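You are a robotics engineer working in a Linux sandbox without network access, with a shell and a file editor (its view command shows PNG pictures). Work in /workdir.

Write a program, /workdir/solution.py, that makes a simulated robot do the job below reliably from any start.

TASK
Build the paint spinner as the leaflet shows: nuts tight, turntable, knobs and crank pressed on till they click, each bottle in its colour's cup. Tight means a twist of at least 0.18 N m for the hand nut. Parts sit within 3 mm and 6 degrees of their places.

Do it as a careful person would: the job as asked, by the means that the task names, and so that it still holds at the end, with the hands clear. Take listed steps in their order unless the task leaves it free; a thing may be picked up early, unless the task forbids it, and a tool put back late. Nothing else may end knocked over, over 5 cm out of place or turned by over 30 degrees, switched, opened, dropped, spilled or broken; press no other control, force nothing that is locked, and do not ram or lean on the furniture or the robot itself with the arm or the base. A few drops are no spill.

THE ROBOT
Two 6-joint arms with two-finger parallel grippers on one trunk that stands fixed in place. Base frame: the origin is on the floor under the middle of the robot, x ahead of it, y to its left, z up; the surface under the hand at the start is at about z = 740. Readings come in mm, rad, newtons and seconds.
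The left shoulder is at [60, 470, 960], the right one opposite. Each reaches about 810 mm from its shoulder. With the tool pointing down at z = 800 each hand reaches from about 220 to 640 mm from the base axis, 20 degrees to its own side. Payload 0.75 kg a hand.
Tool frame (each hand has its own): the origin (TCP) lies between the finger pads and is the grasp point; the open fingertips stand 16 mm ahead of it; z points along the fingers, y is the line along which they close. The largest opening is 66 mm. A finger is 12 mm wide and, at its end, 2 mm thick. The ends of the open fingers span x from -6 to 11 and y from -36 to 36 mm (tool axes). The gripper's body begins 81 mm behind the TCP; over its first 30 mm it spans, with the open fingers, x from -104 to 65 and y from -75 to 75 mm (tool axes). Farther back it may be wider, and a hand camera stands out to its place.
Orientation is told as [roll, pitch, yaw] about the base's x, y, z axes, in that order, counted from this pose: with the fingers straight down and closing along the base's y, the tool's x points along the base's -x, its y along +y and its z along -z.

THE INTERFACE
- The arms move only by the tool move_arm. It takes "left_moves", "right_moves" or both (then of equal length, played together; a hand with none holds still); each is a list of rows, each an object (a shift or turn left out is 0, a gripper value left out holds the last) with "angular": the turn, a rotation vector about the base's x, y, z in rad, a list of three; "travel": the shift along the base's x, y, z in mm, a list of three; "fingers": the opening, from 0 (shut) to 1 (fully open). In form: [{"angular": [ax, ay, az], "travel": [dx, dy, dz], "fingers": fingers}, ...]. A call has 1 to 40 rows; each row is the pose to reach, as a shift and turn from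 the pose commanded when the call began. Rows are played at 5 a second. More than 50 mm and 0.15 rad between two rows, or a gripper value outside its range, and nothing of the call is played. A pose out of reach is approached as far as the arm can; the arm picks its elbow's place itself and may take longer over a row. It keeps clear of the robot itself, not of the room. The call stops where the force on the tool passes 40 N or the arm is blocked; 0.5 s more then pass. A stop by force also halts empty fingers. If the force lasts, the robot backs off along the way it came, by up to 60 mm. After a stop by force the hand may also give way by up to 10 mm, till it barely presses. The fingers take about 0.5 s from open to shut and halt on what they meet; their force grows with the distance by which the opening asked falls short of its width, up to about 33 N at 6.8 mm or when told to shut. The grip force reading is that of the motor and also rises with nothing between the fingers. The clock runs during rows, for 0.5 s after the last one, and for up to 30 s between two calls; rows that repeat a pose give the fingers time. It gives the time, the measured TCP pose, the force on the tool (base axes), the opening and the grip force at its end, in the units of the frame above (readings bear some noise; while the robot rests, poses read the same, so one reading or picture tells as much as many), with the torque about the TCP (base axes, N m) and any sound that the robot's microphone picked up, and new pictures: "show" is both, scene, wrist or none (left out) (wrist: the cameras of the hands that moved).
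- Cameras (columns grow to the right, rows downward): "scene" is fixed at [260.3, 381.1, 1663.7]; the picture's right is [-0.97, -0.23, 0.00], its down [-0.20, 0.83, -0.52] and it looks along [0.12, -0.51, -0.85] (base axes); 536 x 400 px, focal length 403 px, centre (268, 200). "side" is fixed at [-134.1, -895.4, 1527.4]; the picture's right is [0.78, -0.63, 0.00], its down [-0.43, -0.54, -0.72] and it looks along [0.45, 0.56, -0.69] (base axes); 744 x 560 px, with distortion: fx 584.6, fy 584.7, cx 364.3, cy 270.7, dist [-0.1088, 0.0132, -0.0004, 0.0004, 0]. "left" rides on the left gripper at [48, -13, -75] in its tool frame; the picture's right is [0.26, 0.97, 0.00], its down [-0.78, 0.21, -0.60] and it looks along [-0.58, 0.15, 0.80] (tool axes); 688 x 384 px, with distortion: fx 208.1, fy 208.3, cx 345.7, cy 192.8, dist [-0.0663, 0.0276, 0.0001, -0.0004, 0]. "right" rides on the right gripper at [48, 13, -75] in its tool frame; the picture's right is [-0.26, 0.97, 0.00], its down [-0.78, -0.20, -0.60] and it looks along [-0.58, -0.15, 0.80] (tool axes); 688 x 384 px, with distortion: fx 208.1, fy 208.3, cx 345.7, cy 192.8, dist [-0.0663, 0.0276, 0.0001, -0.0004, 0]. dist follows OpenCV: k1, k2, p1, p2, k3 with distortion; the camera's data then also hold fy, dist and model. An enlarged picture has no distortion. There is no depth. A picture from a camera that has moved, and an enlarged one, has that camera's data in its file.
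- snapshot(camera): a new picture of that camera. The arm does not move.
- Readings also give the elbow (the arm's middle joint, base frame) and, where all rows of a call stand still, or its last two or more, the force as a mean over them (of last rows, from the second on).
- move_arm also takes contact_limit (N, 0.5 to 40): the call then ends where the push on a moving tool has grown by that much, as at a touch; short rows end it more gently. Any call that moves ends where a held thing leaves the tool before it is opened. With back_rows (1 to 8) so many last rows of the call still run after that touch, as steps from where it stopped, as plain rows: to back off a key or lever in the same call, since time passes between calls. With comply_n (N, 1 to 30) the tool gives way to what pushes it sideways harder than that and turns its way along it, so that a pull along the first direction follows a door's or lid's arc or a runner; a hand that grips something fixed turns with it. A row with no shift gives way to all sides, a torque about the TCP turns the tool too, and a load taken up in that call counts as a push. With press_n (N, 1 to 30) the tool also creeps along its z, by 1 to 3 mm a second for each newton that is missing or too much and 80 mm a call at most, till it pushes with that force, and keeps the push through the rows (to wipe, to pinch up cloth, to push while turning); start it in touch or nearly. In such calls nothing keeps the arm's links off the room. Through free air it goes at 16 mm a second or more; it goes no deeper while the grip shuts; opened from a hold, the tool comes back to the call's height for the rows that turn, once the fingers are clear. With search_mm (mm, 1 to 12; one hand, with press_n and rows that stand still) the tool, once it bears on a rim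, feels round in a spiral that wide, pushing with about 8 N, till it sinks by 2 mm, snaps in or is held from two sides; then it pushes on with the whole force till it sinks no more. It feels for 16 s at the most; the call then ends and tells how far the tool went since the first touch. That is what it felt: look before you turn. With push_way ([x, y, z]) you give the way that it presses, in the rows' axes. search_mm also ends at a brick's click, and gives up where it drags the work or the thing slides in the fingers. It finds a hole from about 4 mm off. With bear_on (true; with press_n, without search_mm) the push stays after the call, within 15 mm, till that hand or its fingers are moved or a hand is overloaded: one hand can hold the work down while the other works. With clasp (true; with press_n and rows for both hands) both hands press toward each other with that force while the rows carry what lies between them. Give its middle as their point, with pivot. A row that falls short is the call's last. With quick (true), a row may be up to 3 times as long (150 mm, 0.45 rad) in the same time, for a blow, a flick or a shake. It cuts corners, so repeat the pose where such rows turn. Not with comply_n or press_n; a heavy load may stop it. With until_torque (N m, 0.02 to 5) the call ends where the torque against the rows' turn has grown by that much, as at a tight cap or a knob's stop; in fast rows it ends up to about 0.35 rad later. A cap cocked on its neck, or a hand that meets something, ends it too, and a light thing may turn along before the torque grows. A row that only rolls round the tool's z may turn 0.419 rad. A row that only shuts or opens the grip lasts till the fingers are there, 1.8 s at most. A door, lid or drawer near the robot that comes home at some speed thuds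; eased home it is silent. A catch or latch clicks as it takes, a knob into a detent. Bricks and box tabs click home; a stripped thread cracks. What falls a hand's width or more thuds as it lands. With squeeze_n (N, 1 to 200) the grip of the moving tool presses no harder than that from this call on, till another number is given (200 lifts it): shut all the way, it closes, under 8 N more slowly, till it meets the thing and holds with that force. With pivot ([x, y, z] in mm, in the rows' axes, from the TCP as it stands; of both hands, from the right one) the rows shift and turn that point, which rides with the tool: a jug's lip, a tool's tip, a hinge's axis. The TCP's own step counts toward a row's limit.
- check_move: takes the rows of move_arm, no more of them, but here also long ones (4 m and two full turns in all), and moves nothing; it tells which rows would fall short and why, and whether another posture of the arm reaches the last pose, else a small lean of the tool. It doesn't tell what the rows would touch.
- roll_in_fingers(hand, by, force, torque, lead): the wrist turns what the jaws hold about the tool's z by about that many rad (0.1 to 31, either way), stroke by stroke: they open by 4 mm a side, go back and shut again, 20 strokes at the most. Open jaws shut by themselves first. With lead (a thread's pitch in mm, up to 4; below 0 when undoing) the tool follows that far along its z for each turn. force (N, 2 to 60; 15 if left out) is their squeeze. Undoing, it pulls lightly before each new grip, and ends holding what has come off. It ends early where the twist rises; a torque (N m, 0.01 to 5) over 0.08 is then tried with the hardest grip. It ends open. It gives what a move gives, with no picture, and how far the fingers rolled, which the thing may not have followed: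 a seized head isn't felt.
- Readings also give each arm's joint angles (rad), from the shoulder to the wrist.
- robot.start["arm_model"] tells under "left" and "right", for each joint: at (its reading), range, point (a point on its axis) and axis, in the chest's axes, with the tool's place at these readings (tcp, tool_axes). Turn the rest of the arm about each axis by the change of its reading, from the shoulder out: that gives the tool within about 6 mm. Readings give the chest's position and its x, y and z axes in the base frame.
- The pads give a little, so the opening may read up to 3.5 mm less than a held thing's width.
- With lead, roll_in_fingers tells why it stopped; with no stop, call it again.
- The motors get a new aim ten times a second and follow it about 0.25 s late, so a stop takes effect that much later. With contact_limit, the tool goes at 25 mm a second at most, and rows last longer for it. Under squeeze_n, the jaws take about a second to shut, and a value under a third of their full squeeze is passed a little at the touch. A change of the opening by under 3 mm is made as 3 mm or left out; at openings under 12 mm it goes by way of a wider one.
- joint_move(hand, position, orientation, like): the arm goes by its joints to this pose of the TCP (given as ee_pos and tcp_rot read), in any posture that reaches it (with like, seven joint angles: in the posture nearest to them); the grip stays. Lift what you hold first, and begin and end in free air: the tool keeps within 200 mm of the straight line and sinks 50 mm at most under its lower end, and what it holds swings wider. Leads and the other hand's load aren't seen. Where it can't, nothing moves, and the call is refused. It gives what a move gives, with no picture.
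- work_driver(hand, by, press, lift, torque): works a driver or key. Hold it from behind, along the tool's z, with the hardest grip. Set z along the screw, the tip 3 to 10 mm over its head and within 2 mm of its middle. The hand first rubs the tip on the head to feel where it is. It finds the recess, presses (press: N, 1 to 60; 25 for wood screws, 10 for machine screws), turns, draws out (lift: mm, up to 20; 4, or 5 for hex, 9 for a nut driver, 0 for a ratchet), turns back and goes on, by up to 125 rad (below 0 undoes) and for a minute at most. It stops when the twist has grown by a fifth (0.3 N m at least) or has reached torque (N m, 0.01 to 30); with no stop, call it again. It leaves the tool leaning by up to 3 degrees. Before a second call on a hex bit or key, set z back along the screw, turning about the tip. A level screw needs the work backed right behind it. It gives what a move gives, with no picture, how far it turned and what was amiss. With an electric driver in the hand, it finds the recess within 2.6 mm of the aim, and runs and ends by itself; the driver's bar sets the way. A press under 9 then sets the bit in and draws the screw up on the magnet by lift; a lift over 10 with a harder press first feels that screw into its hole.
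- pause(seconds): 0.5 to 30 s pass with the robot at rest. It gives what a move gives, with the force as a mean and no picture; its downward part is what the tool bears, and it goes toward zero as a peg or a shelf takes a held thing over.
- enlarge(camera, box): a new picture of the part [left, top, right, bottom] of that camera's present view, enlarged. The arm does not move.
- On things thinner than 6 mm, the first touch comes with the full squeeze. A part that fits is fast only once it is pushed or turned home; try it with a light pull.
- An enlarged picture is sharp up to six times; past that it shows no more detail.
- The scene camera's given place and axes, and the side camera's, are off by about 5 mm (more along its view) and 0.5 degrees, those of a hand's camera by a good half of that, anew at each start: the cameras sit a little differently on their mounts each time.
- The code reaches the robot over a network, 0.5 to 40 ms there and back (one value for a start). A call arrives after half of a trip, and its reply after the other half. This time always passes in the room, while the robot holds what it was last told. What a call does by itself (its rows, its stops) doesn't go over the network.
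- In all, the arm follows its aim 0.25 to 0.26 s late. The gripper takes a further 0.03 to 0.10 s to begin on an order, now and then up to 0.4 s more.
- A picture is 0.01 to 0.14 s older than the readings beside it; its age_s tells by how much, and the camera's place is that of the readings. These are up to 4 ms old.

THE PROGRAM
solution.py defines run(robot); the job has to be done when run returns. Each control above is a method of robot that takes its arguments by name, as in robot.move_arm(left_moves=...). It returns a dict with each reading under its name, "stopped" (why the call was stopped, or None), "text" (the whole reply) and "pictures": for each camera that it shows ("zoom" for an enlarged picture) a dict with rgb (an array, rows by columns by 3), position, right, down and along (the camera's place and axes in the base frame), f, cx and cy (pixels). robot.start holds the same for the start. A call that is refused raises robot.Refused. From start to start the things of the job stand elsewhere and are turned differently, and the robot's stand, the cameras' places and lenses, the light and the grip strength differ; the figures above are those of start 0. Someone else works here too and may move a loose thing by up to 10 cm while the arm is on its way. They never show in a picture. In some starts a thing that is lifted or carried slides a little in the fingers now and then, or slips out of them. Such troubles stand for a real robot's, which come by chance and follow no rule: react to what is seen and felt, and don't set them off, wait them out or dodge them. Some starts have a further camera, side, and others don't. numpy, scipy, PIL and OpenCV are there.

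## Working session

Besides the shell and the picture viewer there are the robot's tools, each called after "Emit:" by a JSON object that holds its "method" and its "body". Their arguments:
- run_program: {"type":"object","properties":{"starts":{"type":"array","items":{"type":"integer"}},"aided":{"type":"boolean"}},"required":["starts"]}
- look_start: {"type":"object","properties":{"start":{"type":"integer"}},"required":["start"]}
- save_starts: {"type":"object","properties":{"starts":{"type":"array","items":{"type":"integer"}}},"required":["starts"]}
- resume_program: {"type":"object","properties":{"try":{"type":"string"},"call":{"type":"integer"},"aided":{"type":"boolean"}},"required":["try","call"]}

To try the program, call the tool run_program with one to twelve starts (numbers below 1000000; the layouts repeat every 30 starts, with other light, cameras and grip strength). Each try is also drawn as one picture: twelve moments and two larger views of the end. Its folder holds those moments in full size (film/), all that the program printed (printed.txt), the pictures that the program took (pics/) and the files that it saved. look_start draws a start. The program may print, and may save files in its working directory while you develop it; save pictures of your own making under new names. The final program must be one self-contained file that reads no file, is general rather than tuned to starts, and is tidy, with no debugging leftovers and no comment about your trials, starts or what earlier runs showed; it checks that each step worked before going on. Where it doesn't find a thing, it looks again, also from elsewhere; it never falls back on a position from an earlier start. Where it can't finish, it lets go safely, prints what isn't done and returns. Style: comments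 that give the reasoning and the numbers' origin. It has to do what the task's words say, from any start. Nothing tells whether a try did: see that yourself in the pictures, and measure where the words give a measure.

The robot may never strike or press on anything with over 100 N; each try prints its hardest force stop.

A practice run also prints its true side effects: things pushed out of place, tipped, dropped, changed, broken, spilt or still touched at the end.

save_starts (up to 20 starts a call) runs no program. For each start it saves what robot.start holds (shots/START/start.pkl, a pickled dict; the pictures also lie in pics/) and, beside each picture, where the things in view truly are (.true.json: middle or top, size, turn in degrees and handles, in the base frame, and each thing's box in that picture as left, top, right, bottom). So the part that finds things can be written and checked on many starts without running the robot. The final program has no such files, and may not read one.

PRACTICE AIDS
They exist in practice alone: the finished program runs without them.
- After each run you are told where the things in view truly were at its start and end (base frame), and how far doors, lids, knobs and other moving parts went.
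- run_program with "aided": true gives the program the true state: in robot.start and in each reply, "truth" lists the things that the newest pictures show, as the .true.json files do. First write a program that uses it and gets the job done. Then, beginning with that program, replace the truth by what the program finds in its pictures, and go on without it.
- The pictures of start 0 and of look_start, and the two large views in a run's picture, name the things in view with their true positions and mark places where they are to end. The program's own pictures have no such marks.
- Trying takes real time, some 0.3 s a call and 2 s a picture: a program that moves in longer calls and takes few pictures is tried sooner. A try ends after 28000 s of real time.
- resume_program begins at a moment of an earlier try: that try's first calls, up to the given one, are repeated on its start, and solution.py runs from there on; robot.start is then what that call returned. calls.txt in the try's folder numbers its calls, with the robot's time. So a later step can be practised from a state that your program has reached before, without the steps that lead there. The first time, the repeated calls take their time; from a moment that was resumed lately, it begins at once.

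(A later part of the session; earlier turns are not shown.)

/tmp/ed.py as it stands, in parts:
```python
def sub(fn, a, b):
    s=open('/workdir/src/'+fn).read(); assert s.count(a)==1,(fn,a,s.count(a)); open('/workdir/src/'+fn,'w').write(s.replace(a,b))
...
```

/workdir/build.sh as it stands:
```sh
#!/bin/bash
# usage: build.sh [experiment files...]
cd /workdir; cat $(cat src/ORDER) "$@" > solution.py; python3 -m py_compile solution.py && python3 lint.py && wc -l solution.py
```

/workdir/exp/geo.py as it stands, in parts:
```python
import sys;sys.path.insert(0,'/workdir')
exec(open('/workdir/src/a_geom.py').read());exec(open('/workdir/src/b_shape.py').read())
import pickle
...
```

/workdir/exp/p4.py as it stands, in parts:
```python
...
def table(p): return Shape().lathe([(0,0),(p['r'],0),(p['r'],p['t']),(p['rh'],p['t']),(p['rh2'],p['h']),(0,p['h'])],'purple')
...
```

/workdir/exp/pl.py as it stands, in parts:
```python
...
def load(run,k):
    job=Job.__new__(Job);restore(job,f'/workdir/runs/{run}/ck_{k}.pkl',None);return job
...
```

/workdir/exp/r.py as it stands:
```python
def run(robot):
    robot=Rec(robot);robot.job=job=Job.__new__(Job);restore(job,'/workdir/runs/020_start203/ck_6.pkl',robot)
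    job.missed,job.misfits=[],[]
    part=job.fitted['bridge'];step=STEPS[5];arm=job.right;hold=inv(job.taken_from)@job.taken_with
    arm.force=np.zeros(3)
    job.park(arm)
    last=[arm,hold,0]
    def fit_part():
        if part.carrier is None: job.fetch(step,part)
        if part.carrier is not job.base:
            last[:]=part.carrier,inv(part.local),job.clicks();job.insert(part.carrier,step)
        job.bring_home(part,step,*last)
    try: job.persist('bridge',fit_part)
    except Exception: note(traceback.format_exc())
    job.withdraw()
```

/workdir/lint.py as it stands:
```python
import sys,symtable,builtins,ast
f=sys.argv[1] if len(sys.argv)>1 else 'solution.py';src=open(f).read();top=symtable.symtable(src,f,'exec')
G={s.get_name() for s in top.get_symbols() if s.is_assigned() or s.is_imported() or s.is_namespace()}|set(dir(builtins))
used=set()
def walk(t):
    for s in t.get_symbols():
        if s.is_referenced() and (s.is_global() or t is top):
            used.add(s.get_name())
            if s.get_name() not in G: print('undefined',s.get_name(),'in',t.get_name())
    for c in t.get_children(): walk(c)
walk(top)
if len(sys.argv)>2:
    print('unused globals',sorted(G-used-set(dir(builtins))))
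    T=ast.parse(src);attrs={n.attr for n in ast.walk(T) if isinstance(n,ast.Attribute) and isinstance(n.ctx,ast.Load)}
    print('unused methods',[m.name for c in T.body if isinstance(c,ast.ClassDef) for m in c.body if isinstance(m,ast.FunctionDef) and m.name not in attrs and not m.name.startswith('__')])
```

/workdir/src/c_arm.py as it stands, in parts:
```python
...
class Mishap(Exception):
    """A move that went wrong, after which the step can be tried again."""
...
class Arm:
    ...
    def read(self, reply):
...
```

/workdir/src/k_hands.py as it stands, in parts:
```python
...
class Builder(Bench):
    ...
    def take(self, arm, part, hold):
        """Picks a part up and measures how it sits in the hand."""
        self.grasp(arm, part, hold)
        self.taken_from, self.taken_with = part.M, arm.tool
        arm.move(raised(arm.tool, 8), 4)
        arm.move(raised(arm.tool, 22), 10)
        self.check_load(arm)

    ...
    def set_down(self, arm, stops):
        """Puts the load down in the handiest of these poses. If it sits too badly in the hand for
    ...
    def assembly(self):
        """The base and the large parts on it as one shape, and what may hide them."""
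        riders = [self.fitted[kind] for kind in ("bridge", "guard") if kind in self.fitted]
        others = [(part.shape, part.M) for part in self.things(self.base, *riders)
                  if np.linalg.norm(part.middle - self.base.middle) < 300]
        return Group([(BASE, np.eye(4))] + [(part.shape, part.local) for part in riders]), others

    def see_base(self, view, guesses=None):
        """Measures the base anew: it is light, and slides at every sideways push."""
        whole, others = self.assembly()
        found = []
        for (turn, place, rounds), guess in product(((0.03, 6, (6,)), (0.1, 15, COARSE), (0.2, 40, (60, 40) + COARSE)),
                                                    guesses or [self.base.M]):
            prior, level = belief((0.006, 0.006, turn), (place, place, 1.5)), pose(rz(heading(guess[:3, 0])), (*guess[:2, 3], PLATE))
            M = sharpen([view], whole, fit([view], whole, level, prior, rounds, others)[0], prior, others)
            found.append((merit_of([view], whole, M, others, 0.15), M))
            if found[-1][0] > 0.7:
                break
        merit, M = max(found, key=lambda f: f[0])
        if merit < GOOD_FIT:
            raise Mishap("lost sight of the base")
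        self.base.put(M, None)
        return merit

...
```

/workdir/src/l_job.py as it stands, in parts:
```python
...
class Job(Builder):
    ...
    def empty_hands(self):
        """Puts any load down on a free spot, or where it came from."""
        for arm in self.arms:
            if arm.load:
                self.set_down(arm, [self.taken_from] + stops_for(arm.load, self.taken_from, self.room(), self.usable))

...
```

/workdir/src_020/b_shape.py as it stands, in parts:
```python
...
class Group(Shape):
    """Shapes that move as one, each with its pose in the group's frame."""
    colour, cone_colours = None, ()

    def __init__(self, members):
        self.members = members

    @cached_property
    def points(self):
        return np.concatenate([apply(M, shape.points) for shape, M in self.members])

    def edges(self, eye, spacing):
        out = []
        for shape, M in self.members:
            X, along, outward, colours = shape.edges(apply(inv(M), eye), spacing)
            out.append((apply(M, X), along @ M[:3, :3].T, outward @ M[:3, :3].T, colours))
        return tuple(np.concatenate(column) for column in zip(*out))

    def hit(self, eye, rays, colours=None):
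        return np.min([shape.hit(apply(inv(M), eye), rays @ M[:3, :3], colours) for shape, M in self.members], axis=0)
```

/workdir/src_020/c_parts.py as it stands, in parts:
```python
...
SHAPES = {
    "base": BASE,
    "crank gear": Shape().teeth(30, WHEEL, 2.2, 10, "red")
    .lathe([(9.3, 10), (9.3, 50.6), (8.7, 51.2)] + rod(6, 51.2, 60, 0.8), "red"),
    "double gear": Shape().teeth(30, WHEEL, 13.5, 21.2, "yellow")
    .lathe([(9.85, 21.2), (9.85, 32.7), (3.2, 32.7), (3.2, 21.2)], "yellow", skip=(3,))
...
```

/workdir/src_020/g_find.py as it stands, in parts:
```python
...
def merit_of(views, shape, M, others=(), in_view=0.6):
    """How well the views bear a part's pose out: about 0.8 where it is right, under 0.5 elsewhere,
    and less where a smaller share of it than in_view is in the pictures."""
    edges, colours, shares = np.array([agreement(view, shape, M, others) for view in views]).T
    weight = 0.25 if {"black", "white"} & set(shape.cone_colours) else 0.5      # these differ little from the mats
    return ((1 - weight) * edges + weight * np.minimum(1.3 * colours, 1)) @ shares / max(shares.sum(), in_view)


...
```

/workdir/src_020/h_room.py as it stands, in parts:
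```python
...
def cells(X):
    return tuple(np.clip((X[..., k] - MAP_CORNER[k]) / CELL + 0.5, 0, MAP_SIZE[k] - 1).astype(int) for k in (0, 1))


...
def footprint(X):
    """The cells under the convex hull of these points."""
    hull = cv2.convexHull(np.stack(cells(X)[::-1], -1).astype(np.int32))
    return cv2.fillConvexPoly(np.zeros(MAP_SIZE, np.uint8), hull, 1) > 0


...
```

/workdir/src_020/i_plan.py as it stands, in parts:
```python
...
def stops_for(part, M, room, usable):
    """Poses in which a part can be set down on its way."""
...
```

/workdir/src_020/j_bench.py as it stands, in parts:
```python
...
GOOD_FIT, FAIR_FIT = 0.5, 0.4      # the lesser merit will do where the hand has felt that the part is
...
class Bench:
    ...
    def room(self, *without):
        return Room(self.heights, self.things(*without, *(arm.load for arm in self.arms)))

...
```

```bash
cd /workdir && grep -n "class Part" -A32 src/h_room.py | head -50; cat > /tmp/e.py <<'E'
exec(open('/workdir/exp/ed.py').read())
sub('b_shape.py','colour, cone_colours = None, ()','cone_colours = ("plate",)')
sub('g_find.py','{"black", "white"} & set(shape.cone_colours) else 0.5      # these differ little from the mats','{"black", "white", "plate"} & set(shape.cone_colours) else 0.5      # glare and the mats confuse these')
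sub('k_hands.py','''        """The base and the large parts on it as one shape, and what may hide them."""
        riders = [self.fitted[kind] for kind in ("bridge", "guard") if kind in self.fitted]
''','''        """The base and the parts on it that show best as one shape, and what may hide them."""
        kinds = ("bridge", "guard") if "bridge" in self.fitted else ("spindle",)
        riders = [self.fitted[kind] for kind in kinds if kind in self.fitted]
''')
E
python3 /tmp/e.py; ./build.sh exp/dbg.py exp/e7.py; python3 exp/d16.py; python3 exp/d17.py
```

```text
16:class Part:
17-    """A part whose pose rides with its carrier: a hand, the base or nothing."""
18-
19-    def __init__(self, kind, M):
20-        self.kind, self.shape, self.carrier, self.local = kind, SHAPES[kind], None, M
21-
22-    @property
23-    def M(self):
24-        return self.local if self.carrier is None else self.carrier.M @ self.local
25-
26-    def put(self, M, carrier):
27-        self.carrier, self.local = carrier, M if carrier is None else inv(carrier.M) @ M
28-
29-    @property
30-    def middle(self):
31-        return apply(self.M, self.shape.middle)
32-
33-    @property
34-    def points(self):
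35-        return apply(self.M, self.shape.points)
36-
37-
38-def cells(X):
39-    return tuple(np.clip((X[..., k] - MAP_CORNER[k]) / CELL + 0.5, 0, MAP_SIZE[k] - 1).astype(int) for k in (0, 1))
40-
41-
42-def distance_to(mask):
43-    return np.minimum(cv2.distanceTransform((~mask).astype(np.uint8), cv2.DIST_L2, 5), 1e4) * CELL
44-
45-
46-def patch_areas(mask):
47-    """For each cell, the area of the patch that it belongs to."""
48-    _, labels, stats, _ = cv2.connectedComponentsWithStats(mask.astype(np.uint8))
2608 solution.py
394 0.8900960060988323 164 87 [0.52 0.54 0.67] 0.5609154957151493 [ 2.32 -0.44 -1.42]
  spindle 0.7484759636482907 [ 0.97 -1.16 -0.22]
422 0.856239189041512 176 98 [0.54 0.56 0.55] 0.5896468621490437 [ 0.54 -2.71 -0.12]
  spindle 0.6985189301628509 [ 0.53 -2.22 -0.08]
431 0.8825598575084739 178 98 [0.55 0.56 0.54] 0.5936102776299232 [ 1.28 -1.44 -1.06]
  spindle 0.7013826967832619 [ 0.69 -1.95 -0.41]
463 0.8929363366592962 166 85 [0.54 0.43 0.69] 0.5459583629428935 [ 1.21 -1.35 -1.33]
  spindle 0.716295896796079 [ 0.58 -1.58 -0.82]
472 0.8777694042993731 158 78 [0.51 0.58 0.72] 0.5741980404355327 [ 1.1  -1.2  -0.81]
  spindle 0.7848185275643166 [ 0.55 -1.34 -0.36]
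502 0.8571941592798078 179 100 [0.56 0.56 0.54] 0.6043301666238607 [ 1.39 -1.54 -1.09]
  spindle 0.6892192041884836 [ 0.77 -1.88 -0.41]
541 0.8869940193039231 141 82 [0.64 0.68 0.7 ] 0.7013844653538941 [ 2.12 -1.04 -0.02]
  spindle 0.7504063862232869 [ 1.36 -1.27  0.29]
019_start126 r [0.7  0.66 0.64] 0.74 0.76 [-0.14  0.22  0.19] | sunk 3.68 [0.49 0.4 ] searched 1.21
019_start63 r [0.72 0.48 0.52] 0.70 0.76 [0.57 0.04 0.82] | sunk 5.68 [0.59 0.03] searched 1.53 searched -0.03
019_start67 r [0.68 0.69 0.91] 0.73 0.92 [0.54 0.26 0.16] | sunk 21.95 [0.85 0.96] searched 2.01 searched -0.12
019_start71 r [0.66 0.69 0.34] 0.72 0.73 [ 0.3   0.38 -0.53] | sunk 11.94 [ 1.09 -0.45] searched 10.35 searched 9.67
019_start74 r [0.68 0.61 0.52] 0.71 0.77 [0.26 0.   0.75] | sunk 0.32 [0.72 0.29]
019_start78 r [0.71 0.66 0.57] 0.76 0.72 [-0.19  0.4   0.54] | sunk 20.31 [ 0.44 -0.21] searched 4.64 searched 4.57
019_start82 r [0.7  0.66 0.72] 0.73 0.86 [-0.49  0.25  0.08] | sunk 17.97 [0.44 0.82] searched 17.10 mishap won't go on mishap lost sight of the base sunk 20.96 [1.33 0.93] searched 4
019_start88 r [0.7  0.76 0.54] 0.78 0.80 [1.19 0.3  0.94] | sunk 2.42 [1.34 0.86] searched 0.02
019_start92 r [0.71 0.65 0.52] 0.74 0.77 [-0.48  1.31  0.55] | sunk 22.44 [1.04 0.91] searched 2.02 searched -0.50
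019_start96 r [0.73 0.66 0.57] 0.77 0.76 [ 0.32 -0.24  0.76] | sunk 22.27 [2.37 1.74] searched 10.68 searched 0.29
020_start104 r [0.77 0.65 0.64] 0.80 0.79 [ 0.18 -0.15  0.3 ] | sunk 19.16 [ 1.2 -0.44] searched -0.12
020_start108 r [0.68 0.77 0.6 ] 0.76 0.80 [0.7  0.2  0.96] | sunk 2.73 [ 1.16 -0.07] searched 0.41
020_start109 r [0.69 0.68 0.68] 0.75 0.88 [-0.11  0.07  0.34] | sunk 3.62 [ 0.33 -0.5 ] searched 3.36
020_start111 r [0.87 0.76 0.77] 0.89 0.88 [-0.08  0.66  0.17] | sunk 21.38 [ 0.11 -0.86] searched 4.35 searched 0.19
020_start112 r [0.84 0.73 0.79] 0.87 0.90 [ 0.12 -0.36  0.08] | sunk 7.95 [0.76 0.16] searched 5.83 searched 2.49 searched 1.50
020_start156 r [0.67 0.51 0.75] 0.69 0.90 [ 0.65 -0.57  0.67] | sunk 2.01 [0.61 0.19] searched 1.33
020_start173 r [0.65 0.55 0.71] 0.67 0.70 [-0.02 -0.16  0.45] | sunk -0.40 [ 0.28 -0.04]
020_start203 r [0.77 0.66 0.7 ] 0.77 0.72 [-0.21 -0.04  0.32] | sunk 0.23 [1.21 0.19]
020_start60 r [0.77 0.5  0.57] 0.74 0.78 [0.36 0.16 0.24] | sunk 5.02 [ 0.21 -0.19] searched 0.42
020_start93 r [0.77 0.71 0.84] 0.81 0.91 [0.06 0.23 0.12] | sunk -0.58 [0.4 0.45]
020_start97 r [0.63 0.68 0.89] 0.70 0.93 [ 0.54  0.52 -0.11] | sunk 2.97 [ 0.96 -0.45] searched 3.90
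020_start99 r [0.7  0.67 0.51] 0.74 0.76 [-0.09 -0.31  0.49] | sunk 0.58 [0.32 0.04]
```

```bash
cd /workdir && cat > /tmp/e.py <<'E'
exec(open('/workdir/exp/ed.py').read())
sub('k_hands.py','found.append((merit_of([view], whole, M, others, 0.15), M))','found.append((merit_of([view], whole, M, others, 0.15) - turn / 4, M))      # a wider search has to fit better')
sub('k_hands.py','''        if merit < GOOD_FIT:
            raise Mishap("lost sight of the base")''','''        if merit < FAIR_FIT:
            raise Mishap("lost sight of the base")''')
sub('h_room.py','''kind, SHAPES[kind], None, M
''','''kind, SHAPES[kind], None, M
        self.rest = M           # its last pose on the table
''')
sub('k_hands.py','''        self.taken_from, self.taken_with = part.M, arm.tool
''','''        self.taken_from, self.taken_with = part.M, arm.tool
        if not footprint(self.base.points)[cells(part.middle)]:
            part.rest = part.M
''')
sub('l_job.py','''        """Puts any load down on a free spot, or where it came from."""''','''        """Puts any load down on a free spot, or where it lay on the table."""''')
sub('l_job.py','self.set_down(arm, [self.taken_from] + stops_for(arm.load, self.taken_from, self.room(), self.usable))','self.set_down(arm, [arm.load.rest] + stops_for(arm.load, arm.load.rest, self.room(), self.usable))')
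E
python3 /tmp/e.py; grep -n "def footprint" -A12 src/h_room.py; cat src/c_arm.py
```

```text
53:def footprint(X):
54-    """The cells under the convex hull of these points."""
55-    hull = cv2.convexHull(np.stack(cells(X)[::-1], -1).astype(np.int32))
56-    return cv2.fillConvexPoly(np.zeros(MAP_SIZE, np.uint8), hull, 1) > 0
57-
58-
59-def map_to_picture(view, z):
60-    lens = np.array([[view.f, 0, view.centre[0]], [0, view.f, view.centre[1]], [0, 0, 1]])
61-    return lens @ view.pose[:3, :3].T @ np.c_[(0, CELL, 0), (CELL, 0, 0), np.r_[MAP_CORNER, z] - view.eye]
62-
63-
64-def laid_flat(view, image, z):
65-    """A view's image on the map's grid, as if all that it shows lay at this height."""


# ---------------------------------------------------------------------------------------------
# The arms: geometry (from robot.start["arm_model"]) and motion against the joints' friction.
# ---------------------------------------------------------------------------------------------

SHOULDER = {"right": np.array([60.0, -470, 960]), "left": np.array([60.0, 470, 960])}
UPPER_ARM, FOREARM, HAND = np.array([59.55, 0, 300.0]), 300.0, 199.7
DOWN = np.diag([-1.0, 1, -1])                                   # the tool's axes at roll = pitch = yaw = 0
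WRIST_TO_TOOL = np.array([[0, 0, 1.0], [0, 1, 0], [-1, 0, 0]])
# The joint ranges, less a margin; the elbow and the wrist's pitch also stay off their straight
# positions, where small moves of the tool need large moves of the joints.
JOINT_LOW = np.array([-2.9, -1.7, 0.46, -2.6, 0.2, -2.88])
JOINT_HIGH = np.array([2.9, 1.215, 2.95, 2.6, 2.1, 2.88])
STRETCH = 601.6                         # from shoulder to wrist, with the elbow just past that margin
WIDE_OPEN = 66.0
TOUCH = 5.0                             # N: on the way down through free air the force reads under 4
STIFFNESS = np.array([43, 265, 227, 78, 37, 10.4])      # N m a rad; fits the force of a push on the table
LEAST_TURN = np.array([0.5, 1, 1, 2, 2, 2]) / 1000     # smaller turns are lost in the readings' noise


def links(side, q):
    """The elbow, the wrist and the tool's pose at these joint angles."""
    A = rz(q[0]) @ ry(q[1])
    B = A @ ry(q[2] - np.pi / 2)
    W = B @ rx(q[3]) @ ry(q[4]) @ rx(q[5])
    elbow = SHOULDER[side] + A @ UPPER_ARM
    wrist = elbow + B[:, 0] * FOREARM
    return elbow, wrist, pose(W @ WRIST_TO_TOOL, wrist + W[:, 0] * HAND)


def forward(side, q):
    return links(side, q)[2]


def inverse(side, M, stretch=605.8):
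    """Joint angles, elbow up, for one tool pose or a stack of them; pulled in if it is too far."""
    w = M[..., :3, 3] - M[..., :3, 2] * HAND - SHOULDER[side]
    upper, bend = np.linalg.norm(UPPER_ARM), np.arctan2(UPPER_ARM[0], UPPER_ARM[2])
    d = np.minimum(np.linalg.norm(w, axis=-1), stretch)
    q0 = np.arctan2(w[..., 1], w[..., 0])
    q1 = (np.arctan2(np.hypot(w[..., 0], w[..., 1]), w[..., 2]) - bend
          - np.arccos(np.clip((upper ** 2 + d ** 2 - FOREARM ** 2) / (2 * upper * d), -1, 1)))
    q2 = np.pi + bend - np.arccos(np.clip((upper ** 2 + FOREARM ** 2 - d ** 2) / (2 * upper * FOREARM), -1, 1))
    B = Rotation.from_euler("ZY", np.stack([q0, q1 + q2 - np.pi / 2], -1)).as_matrix()
    W = np.swapaxes(B, -1, -2) @ M[..., :3, :3] @ WRIST_TO_TOOL.T
    return np.stack([q0, q1, q2, np.arctan2(W[..., 1, 0], -W[..., 2, 0]), np.arccos(np.clip(W[..., 0, 0], -1, 1)),
                     np.arctan2(W[..., 0, 1], W[..., 0, 2])], -1)


def jacobian(side, q):
    """The tool's turn and shift (base axes) for each rad of each joint."""
    elbow, wrist, M = links(side, q)
    A = rz(q[0])
    B = A @ ry(q[1] + q[2] - np.pi / 2)
    axes = np.array([UPWARD, A[:, 1], A[:, 1], B[:, 0], (B @ rx(q[3]))[:, 1], M[:3, 2]])
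    points = np.array([SHOULDER[side], SHOULDER[side], elbow, wrist, wrist, wrist])
    return np.r_[axes.T, np.cross(axes, M[:3, 3] - points).T]


def hand_axes(yaw, lean=0.0):
    """Fingers down, closing level; a positive lean points them outward along the yaw."""
    return rz(yaw) @ ry(-lean) @ DOWN


def between(A, B, share):
    return pose(rot(rotvec(B[:3, :3] @ A[:3, :3].T) * share) @ A[:3, :3], A[:3, 3] + (B[:3, 3] - A[:3, 3]) * share)


def gap(A, B):
    return np.linalg.norm(A[:3, 3] - B[:3, 3]), np.linalg.norm(rotvec(A[:3, :3] @ B[:3, :3].T))


def aside(A, B):
    return np.linalg.norm((A - B)[:2, 3])


def lag(side, q):
    """How far each joint's command has to lead it in a slow move: a share for the arm's weight
    and one against the way it turns, for friction. Both were measured over the work space."""
    _, wrist, M = links(side, q)
    outward = rz(q[0])[:, 0]
    reach = (wrist + 100 * M[:3, 2] - SHOULDER[side]) @ outward
    weight = np.array([0, -0.0485 * reach, -6, 1, -1 - 5 * M[:3, 2] @ outward, 0])
    friction = np.array([2, 9 + 0.0205 * reach, 7, 1.5, 3.5, 2])
    return weight / 1000, friction / 1000


class Mishap(Exception):
    """A move that went wrong, after which the step can be tried again."""


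class BadHold(Mishap):
    """One that only a new hold can mend."""


class Arm:
    """Moves an arm by its joints, with their lag added to every command."""

    def __init__(self, robot, side):
        self.robot, self.side = robot, side
        self.offset = np.zeros(6)               # true joint angles less their readings
        self.squeeze = self.load = None
        self.clicks = 0                         # how many have been heard while this arm moved
        self.read(robot.start)
        self.command = self.q.copy()
        self.lens = robot.start["pictures"][side]
        self.told_mount = inv(self.tool) @ camera_pose(self.lens)
        self.mount, self.mount_doubt = self.told_mount.copy(), 5.0
        self.balance, self.woods = np.full(3, 1 / 255, np.float32), []

    def read(self, reply):
        self.reply = reply
        R = Rotation.from_euler("xyz", reply[self.side + "_tcp_rot"]).as_matrix() @ DOWN
        self.q = inverse(self.side, pose(R, reply[self.side + "_ee_pos"]))
        self.width = reply[self.side + "_grip_width"]
        self.force = np.array(reply.get(self.side + "_mean force", reply[self.side + "_force"]))
        self.moment = np.array(reply[self.side + "_moment"])
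        self.clicks += any(sound in reply.get("heard", "") for sound in ("snap", "click"))

    @property
    def tool(self):
        return forward(self.side, self.q + self.offset)

    M = tool                                    # as the carrier of a part

    def joints_for(self, M):
        return inverse(self.side, M, STRETCH) - self.offset

    def send(self, commands, opening=None, **options):
        """Plays joint commands as rows, split where a step is longer than a row may be. Returns
        False at a joint's end or at a stop that the options asked for; any other stop is a mishap."""
        steps, last = [], self.command
        for command in commands:
            far, turn = gap(forward(self.side, last), forward(self.side, command))
            count = int(max(far / 46, turn / 0.14)) + 1
            steps += [last + (command - last) * (k + 1) / count for k in range(count)]
            last = command
        for k in range(0, len(steps), 40):
            start, rows = forward(self.side, self.command), []
            for command in steps[k:k + 40]:
                d = difference(forward(self.side, command), start)
                rows.append({"angular": d[:3].tolist(), "travel": d[3:].tolist()})
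                if opening is not None:
                    rows[-1]["fingers"] = float(np.clip(opening / WIDE_OPEN, 0, 1))
            self.read(self.robot.move_arm(**{self.side + "_moves": rows}, **options))
            stop = self.reply["stopped"]
            if stop or "out of reach" in self.reply["text"]:
                self.command = self.q + 0.75 * lag(self.side, self.q)[0]    # the robot holds most of the arm's weight
                if stop and (not options or "left the tool" in stop):
                    raise Mishap(stop)
                return False
            self.command = command
        return True

    def follow(self, path, opening=None, learn=True, **options):
        """Plays joint angles, one set for each row. The robot doesn't report its command, so
        after a free move it is taken to lead each joint that has turned by just that joint's lag."""
        commands, last, lead, way = [], self.q, self.command - self.q, np.zeros(6)
        for q in path:
            moving = abs(q - last) > LEAST_TURN
            way, last = np.where(moving, np.sign(q - last), way), np.where(moving, q, last)
            weight, friction = lag(self.side, last)
            lead = np.where(way != 0, weight + way * friction, lead)
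            commands.append(last + lead)
        done = self.send(commands, opening, **options)
        if done and learn and self.force[2] < TOUCH:
            self.command = np.where(way != 0, self.q + lead, self.command)
        return done

    def line(self, goal, step):
        """Joint angles along a straight line to a tool pose, in rows of this many mm."""
        start = self.tool
        far, turn = gap(start, goal)
        count = int(max(far, turn * 300) / step) + 1
        return [self.joints_for(between(start, goal, (k + 1) / count)) for k in range(count)]

    def move(self, goal, step=8.0, opening=None, **options):
        """A straight move; after a slow one, two more rows let the joints come to rest."""
        path = self.line(goal, step)
        return self.follow(path + path[-1:] * (2 if step < 10 else 0), opening, **options)

    def approach(self, goal, back, within=0.8, tries=3):
        """Comes to a pose from the offset back, and does so again till it isn't beside it. The
        joints stick, so small corrections fail, but the same approach twice ends alike."""
        for k in range(tries):
            if k or gap(self.tool, goal)[0] > np.linalg.norm(back) + 3:
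                self.move(moved(goal, np.r_[0, 0, 0, back]), 12)
            self.move(goal, 4)
            miss = difference(self.tool, goal)
            if np.linalg.norm(np.cross(miss[3:], unit(back))) < within and np.linalg.norm(miss[:3]) < within / 80:
                break

    def swing_to(self, q, opening=None):
        """A fast move in free air, straight in the joints, with a soft start and end."""
        middle = forward(self.side, (self.q + q) / 2)
        far = gap(forward(self.side, self.q), middle)[0] + gap(middle, forward(self.side, q))[0]
        count = int(max(far / 40, abs(q - self.q).max() / 0.12)) + 1
        shares = np.r_[0.4, np.arange(1, count), count - 0.35, count - 0.1, count] / count
        return self.follow([self.q + (q - self.q) * s for s in np.sort(shares)], opening, learn=False)

    def ease(self):
        """Takes the lead against friction back: while the wrist turns, the other joints would creep up to it."""
        self.send([self.q + lag(self.side, self.q)[0]])

    def fingers(self, opening, squeeze=None):
        options = {}
        if squeeze is not None and squeeze != self.squeeze:
            self.squeeze = options["squeeze_n"] = squeeze
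        return self.send([self.command], opening, **options)

    def lost_load(self):
        return "left the tool" in self.reply["text"] or self.width < GRIPS[self.load.kind].width - 4

    def twist_about(self, X):
        """The torque on the tool about the upright line through X."""
        return (self.moment + np.cross(self.tool[:3, 3] - X, self.force) / 1000)[2]

    def lead_for(self, force=(0, 0, 0), twist=0.0):
        """How far the joints' commands have to lead for the tool to push and twist this hard."""
        return jacobian(self.side, self.q).T @ np.r_[0, 0, twist, np.divide(force, 1000)] / STIFFNESS

    def push(self, force):
        """A step toward pushing straight down with this force. A command that simply lay deeper
        would push half as hard outward too, so each joint is led by its own share of the load."""
        sideways = self.force[:2] * ramp(np.linalg.norm(self.force[:2]), 2, 6)
        self.send([self.command + self.lead_for(np.r_[0.6 * sideways, np.clip(self.force[2] - force, -8, 12)])] * 3)

    def bear(self, force):
        """Pushes down with about this force on what the tool or its load stands on."""
        for _ in range(6):
            if abs(self.force[2] - force) > 1.5 + force / 10:
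                self.push(force)

    def feel_round(self, width):
        """Has the robot search in a spiral for the hole under the load."""
        before, down = self.q, -forward(self.side, self.q)[:3, :3] @ self.tool[2, :3]
        if self.send([self.command] * 3, press_n=8, search_mm=width, push_way=down.tolist()):
            self.command = self.command + self.q - before

    def look(self, X=None, size=None):
        """An enlarged picture that is size mm high at the place X; else the camera's whole view."""
        lens = self.lens
        whole = np.array(lens["rgb"].shape[1::-1], float)
        corner, span = np.zeros(2), whole
        if X is not None:
            x, y, z = apply(inv(self.tool @ self.mount), X)
            z = max(z, 20)
            span = whole * np.clip(size * lens["f"] / z / whole[1], 1 / 6, 1)
            bend = 1 + lens["dist"][0] * min((x * x + y * y) / z ** 2, 1)
            middle = np.array([x, y]) / z * bend * lens["f"] + (lens["cx"], lens["cy"])
            corner = np.clip(middle - span / 2, 0, whole - span)
        picture = self.robot.enlarge(camera=self.side, box=np.r_[corner, corner + span].tolist())["pictures"]["zoom"]
        self.q = inverse(self.side, camera_pose(picture) @ inv(self.told_mount))
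        return View(picture, self)

    def viewpoint(self, X, distance, R):
        """The tool pose with these axes from which the camera sees X clear of the fingers."""
        return pose(R, X - R @ (CLEAR_SIGHT * distance + self.mount[:3, 3]))


CLEAR_SIGHT = unit([-0.24, 0, 1])       # in the tool's axes: between the picture's top and the fingers
```

```bash
cd /workdir && sed -i "s/part=job.fitted\['bridge'\];/part=job.fitted.pop('bridge');part.rest=job.taken_from;/" exp/r.py && ./build.sh exp/dbg.py exp/r.py
```

```text
2618 solution.py
```

Emit:
{"method": "resume_program", "body": {"try": "020_start203", "call": 368}}

```text
start 203: the program ran to its end; ended at 679 s after 28 calls; force stops 0; side effects: none; picture: runs/022_start203/film.png
truly, at the start (base frame, mm): spinner base middle [567.0, -95.0, 771.0], turned -20.0 degrees; crank gear middle [710.0, -351.0, 776.0], turned -173.0 degrees; double gear middle [541.0, -342.0, 762.0], turned -86.0 degrees; spindle gear middle [466.0, 109.0, 778.0], turned 158.0 degrees; spacer middle [406.0, 98.0, 763.0], turned 97.0 degrees; spacer middle [455.0, -286.0, 763.0], turned -88.0 degrees; gear bridge middle [605.0, -506.0, 762.0], turned -3.0 degrees; splash guard middle [636.0, 298.0, 768.0], turned 175.0 degrees; paper dish middle [484.0, 337.0, 753.0], turned 2.0 degrees; squeeze bottle middle [801.0, -378.0, 778.0], turned -177.0 degrees; squeeze bottle middle [637.0, -432.0, 783.0], turned -86.0 degrees; squeeze bottle middle [588.0, -435.0, 783.0], turned -36.0 degrees; hand nut middle [340.0, 202.0, 747.0], turned -14.0 degrees; hand nut middle [432.0, -360.0, 753.0], turned 94.0 degrees; crank middle [440.0, -409.0, 756.0], turned -157.0 degrees; crank grip middle [411.0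, -489.0, 754.0], turned -84.0 degrees
truly, at the end (base frame, mm): spinner base middle [547.0, -110.0, 771.0], turned -19.0 degrees; crank gear middle [621.0, -125.0, 779.0], turned -116.0 degrees; double gear middle [565.0, -106.0, 765.0], turned -52.0 degrees; spindle gear middle [508.0, -86.0, 781.0], turned -171.0 degrees; spacer middle [421.0, -55.0, 766.0], turned 47.0 degrees; spacer middle [680.0, -146.0, 766.0], turned 43.0 degrees; gear bridge middle [550.0, -101.0, 789.0], turned -19.0 degrees; splash guard middle [636.0, 298.0, 768.0], turned 175.0 degrees; paper dish middle [484.0, 337.0, 753.0], turned 2.0 degrees; squeeze bottle middle [801.0, -378.0, 778.0], turned -177.0 degrees; squeeze bottle middle [638.0, -432.0, 783.0], turned -86.0 degrees; squeeze bottle middle [588.0, -434.0, 783.0], turned -36.0 degrees; hand nut middle [340.0, 202.0, 747.0], turned -14.0 degrees; hand nut middle [432.0, -359.0, 753.0], turned 94.0 degrees; crank middle [441.0, -409.0, 756.0], turned -157.0 degrees; crank grip middle [413.0, -488.0, 754.0], turned 5.0 degrees
```

```bash
cd /workdir; cut -c1-170 runs/022_start203/log.txt | head -50; ./build.sh exp/dbg.py exp/e7.py; cat exp/e7.py; rm -rf src_022; cp -r src src_022
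```

```text
369 617s r travel<park r16 [-52.7 -49.1 264.6] p[ 503.  -144.1 1077.3] F[ 3.  3. -1.] M[ 0.07 -0.09  0.03] w55.0 g0   
370 621s r swing_to<travel r18 [-231.4 -430.7    4.9] p[ 263.3 -582.1 1106.8] F[ 4. -2.  2.] M[-0.02  0.    0.02] w55.0 g0   
371 625s r swing_to<travel r17 [234.6 422.4  -6.1] p[ 502.5 -159.8 1094.9] F[-7. -5. -4.] M[ 0.07 -0.04 -0.01] w65.9 g0   
372 627s r travel<look_from_above r7 [  15.4   10.7 -124.7] p[ 517.5 -148.1  975.2] F[ 2. -0.  2.] M[-0.07  0.07  0.01] w65.9 g0   
# 373 627s see base height_seen 0.88 d [-0.04  0.01 -0.02] [ 1.42 -0.02 -0.84]
# 374 627s seen on seat 0.82 [-1.58 -2.33 13.94] [-0.62 -2.57 -0.17] [0.58 0.58 0.58 0.6  0.6  0.63 0.69 0.75 0.66 0.75 0.79 0.65 0.75 0.8  0.67 0.77 0.82 0.71 0.79 0.8  
375 631s r swing_to<travel r13 [29.5 42.9  0.1] p[ 545.5 -104.8  971.9] F[-6. -6. -1.] M[ 0.04 -0.06  0.02] w55.0 g0   
376 633s r travel<grasp r7 [   0.2   -0.1 -134.2] p[ 548.  -101.9  843.4] F[2. 2. 1.] M[-0.06  0.08 -0.04] w55.0 g0   
# 377 633s see bridge grasp 0.93 d [ 0.52 -1.77 -0.48] [ 1.1   0.72 -3.49] at [ 553.28 -104.51  792.32] tilt 4.32
378 634s r approach<grasp r1 [ 2.8  2.3 19.5] p[ 547.8 -104.   833.9] F[ 7.  6. -2.] M[-0.05  0.1  -0.05] w55.0 g0   
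379 636s r approach<grasp r4 [ -2.6  -3.  -32.2] p[ 547.8 -103.   829.9] F[1. 1. 1.] M[-0.04  0.12 -0.06] w55.0 g0   
380 637s r approach<grasp r1 [ 6.2  3.1 37.6] p[ 547.1 -103.4  836.3] F[ 1. -0. -2.] M[ 0.07 -0.08  0.02] w55.0 g0   
381 638s r approach<grasp r5 [ -2.9  -5.4 -39. ] p[ 548.7 -105.5  827.9] F[-1. -1.  1.] M[-0.03  0.09 -0.02] w55.0 g0   
382 640s r grasp<bring_home r7 [ -1.3   3.4 -22.5] p[ 549.5 -103.1  806.4] F[1. 1. 1.] M[-0.04  0.11 -0.05] w55.0 g0   
383 642s r fingers<grasp r1 [0. 0. 0.] p[ 549.4 -103.   806.2] F[1. 0. 1.] M[0.1  0.15 0.04] w45.1 g33   
384 643s r sink<work_in r5 [-0.4  0.4 -7.2] p[ 549.6 -102.8  800.8] F[ 0. -1.  3.] M[-0.02  0.19 -0.06] w45.1 g33   
385 644s r sink<work_in r5 [ 0.3 -1.  -7. ] p[ 549.9 -103.1  796.4] F[-2. -2.  5.] M[-0.07  0.26 -0.02] w45.1 g33   
386 646s r sink<work_in r5 [-0.6  0.3 -6.9] p[ 550.9 -102.3  796.1] F[-4. -3. 16.] M[-0.31  0.27 -0.12] w45.1 g33   
# 386 646s sunk 3.86 [1.59 0.66]
387 663s r feel_round<work_in r3 [0. 0. 0.] p[ 547.7 -104.9  796.3] F[ 1. -1.  9.] M[-0.02  0.16  0.02] w45.1 g32 {'press_n': 8, 'search_mm': 3}  the right tool went sinc
# 387 663s searched 4.09
# 388 663s see bridge check_load 0.75 d [5.21 4.72 1.09] [1.46 0.44 1.07] at [ 553.68 -105.73  783.42] tilt 6.48
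389 664s r fingers<let_go r1 [0. 0. 0.] p[ 540.4 -110.   789.1] F[8. 6. 3.] M[ 0.04 -0.04  0.05] w65.1 g0   
390 666s r let_go<bring_home r6 [ 0.8 -1.7 52.8] p[ 533.9 -113.6  815.6] F[ 7.  7. -3.] M[ 0.07 -0.06  0.02] w65.3 g1   
391 669s r travel<look_from_above r8 [ -6.   -4.2 132. ] p[ 532.  -120.7  962.6] F[-5. -5. -1.] M[ 0.07 -0.1   0.05] w65.1 g0   
392 672s r swing_to<travel r13 [-11.4 -32.4  34.3] p[ 522.5 -151.2  980.5] F[6. 5. 1.] M[-0.08  0.06  0.  ] w65.1 g0   
# 393 672s see base height_seen 0.91 d [0.06 0.02 0.34] [-1.87 -1.71 -0.41]
# 394 672s seen on seat 0.89 [-0.16 -0.47 -0.  ] [ 0.28 -0.16  0.1 ] [0.89 0.89 0.89 0.83 0.82 0.84 0.83 0.68 0.82 0.81 0.58 0.77 0.48 0.51 0.6  0.26 0.43 0.36 0.25 0.23 
395 675s r travel<park r7 [-17.  -11.4 122.7] p[ 509.9 -160.2 1104.3] F[5. 3. 2.] M[ 0.01 -0.05 -0.02] w65.1 g0   
396 679s r swing_to<travel r17 [-235.2 -416.9  -25.6] p[ 265.8 -583.1 1104.4] F[ 3. -0.  4.] M[0.04 0.01 0.02] w65.1 g0   
2611 solution.py
def run(robot):
    robot=Rec(robot);robot.job=job=Job(robot)
    job.survey();job.fitted['base']=job.base
    for p in job.parts: note('found',p.kind,p.middle,np.degrees(tilt_of(p.M)))
    print('parts',len(job.parts),'t',ST['t'])
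    try: job.draw_base_near()
    except Exception: note(traceback.format_exc());print('draw failed')
    drive(robot,job)
```

```bash
cd /workdir && cat > exp/d18.py <<'E'
import glob,re,sys,numpy as np
np.set_printoptions(precision=1,suppress=True,linewidth=200)
from collections import defaultdict
D=defaultdict(list)
for f in sorted(glob.glob(f'runs/{sys.argv[1]}_*/log.txt')):
    ck=-1;prev=None;L=[]
    for l in open(f):
        if 'CHECKPOINT' in l: ck=int(l.split()[-1])
        m=re.match(r'(\d+) \S+ (\w) (\S+) .*? p\[(.*?)\] F\[(.*?)\]',l)
        if m: L.append((ck,m[3],np.array(m[4].split(),float),np.array(m[5].split(),float),m[1]))
    for a,b,c in zip(L,L[1:],L[2:]):
        if b[1]=='fingers<let_go': D[(b[0],a[1].split('<')[0])].append((np.linalg.norm((b[2]-a[2])[:2]),(b[2]-a[2])[2],a[3][2],np.linalg.norm((c[2]-a[2])[:2])))
for k in sorted(D):
    A=np.array(D[k]);print(k,len(A),'side',np.median(A[:,0]).round(1),A[:,0].max().round(1),'dz',np.median(A[:,1]).round(1),A[:,1].min().round(1),'Fz',np.median(A[:,2]),'after rise',np.median(A[:,3]).round(1),A[:,3].max().round(1))
E
python3 exp/d18.py 020
```

```text
(0, 'feel_round') 4 side 0.4 0.8 dz -0.2 -2.3 Fz 6.5 after rise 1.4 2.0
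(0, 'sink') 8 side 1.9 4.6 dz -3.2 -9.2 Fz 12.5 after rise 3.5 6.3
(1, 'feel_round') 3 side 0.4 1.2 dz 0.0 0.0 Fz 6.0 after rise 0.4 0.5
(1, 'sink') 10 side 1.5 4.3 dz 0.1 -2.4 Fz 9.5 after rise 2.3 5.8
(2, 'feel_round') 2 side 0.1 0.3 dz -0.1 -0.1 Fz 7.5 after rise 0.9 1.5
(2, 'sink') 10 side 0.8 2.8 dz -3.6 -9.0 Fz 8.5 after rise 1.9 3.6
(3, 'feel_round') 9 side 0.2 0.8 dz 0.0 -0.9 Fz 6.0 after rise 0.6 2.2
(3, 'sink') 5 side 1.0 2.1 dz -2.1 -3.6 Fz 7.0 after rise 1.4 2.6
(4, 'feel_round') 7 side 0.2 0.6 dz 0.0 -0.9 Fz 6.0 after rise 0.8 1.3
(4, 'sink') 5 side 1.8 3.8 dz -4.1 -6.9 Fz 10.0 after rise 2.8 6.2
(5, 'feel_round') 8 side 0.6 1.5 dz -0.1 -2.0 Fz 9.0 after rise 0.9 6.7
(5, 'sink') 5 side 1.4 2.4 dz -4.0 -6.0 Fz 9.0 after rise 1.1 7.5
(6, 'feel_round') 4 side 0.3 0.4 dz -0.1 -0.4 Fz 8.5 after rise 0.6 1.0
(6, 'sink') 10 side 0.9 2.9 dz -4.6 -8.9 Fz 14.5 after rise 3.1 6.2
(7, 'feel_round') 3 side 1.1 1.8 dz -0.7 -7.2 Fz 9.0 after rise 2.1 2.3
(7, 'sink') 17 side 1.2 4.0 dz -0.2 -9.2 Fz 8.0 after rise 2.4 5.4
(8, 'sink') 16 side 0.6 3.7 dz 0.1 -9.8 Fz 7.0 after rise 3.8 7.2
(9, 'push') 11 side 0.8 2.4 dz 0.1 -0.8 Fz 4.0 after rise 1.6 3.4
(9, 'sink') 5 side 0.4 0.7 dz 0.0 -1.9 Fz 6.0 after rise 1.8 3.1
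(10, 'sink') 16 side 0.3 1.6 dz -0.0 -1.8 Fz 1.0 after rise 13.9 18.9
(11, 'push') 10 side 1.0 2.8 dz -0.1 -2.2 Fz 4.0 after rise 1.5 3.9
(11, 'sink') 3 side 0.6 2.2 dz -3.7 -6.5 Fz 10.0 after rise 1.2 5.0
(12, 'push') 10 side 0.6 3.9 dz 0.0 -4.6 Fz 4.0 after rise 1.3 2.5
(13, 'push') 10 side 1.1 7.8 dz -0.6 -3.6 Fz 5.0 after rise 2.2 8.7
(13, 'sink') 4 side 1.6 2.1 dz -1.6 -3.1 Fz 11.5 after rise 6.2 9.7
(14, 'sink') 10 side 0.9 3.5 dz -0.7 -5.6 Fz 6.0 after rise 2.0 5.0
(15, 'sink') 10 side 0.7 3.9 dz -3.6 -8.0 Fz 8.0 after rise 1.7 5.4
(16, 'sink') 11 side 1.8 2.8 dz -3.4 -5.6 Fz 10.0 after rise 3.4 5.9
```

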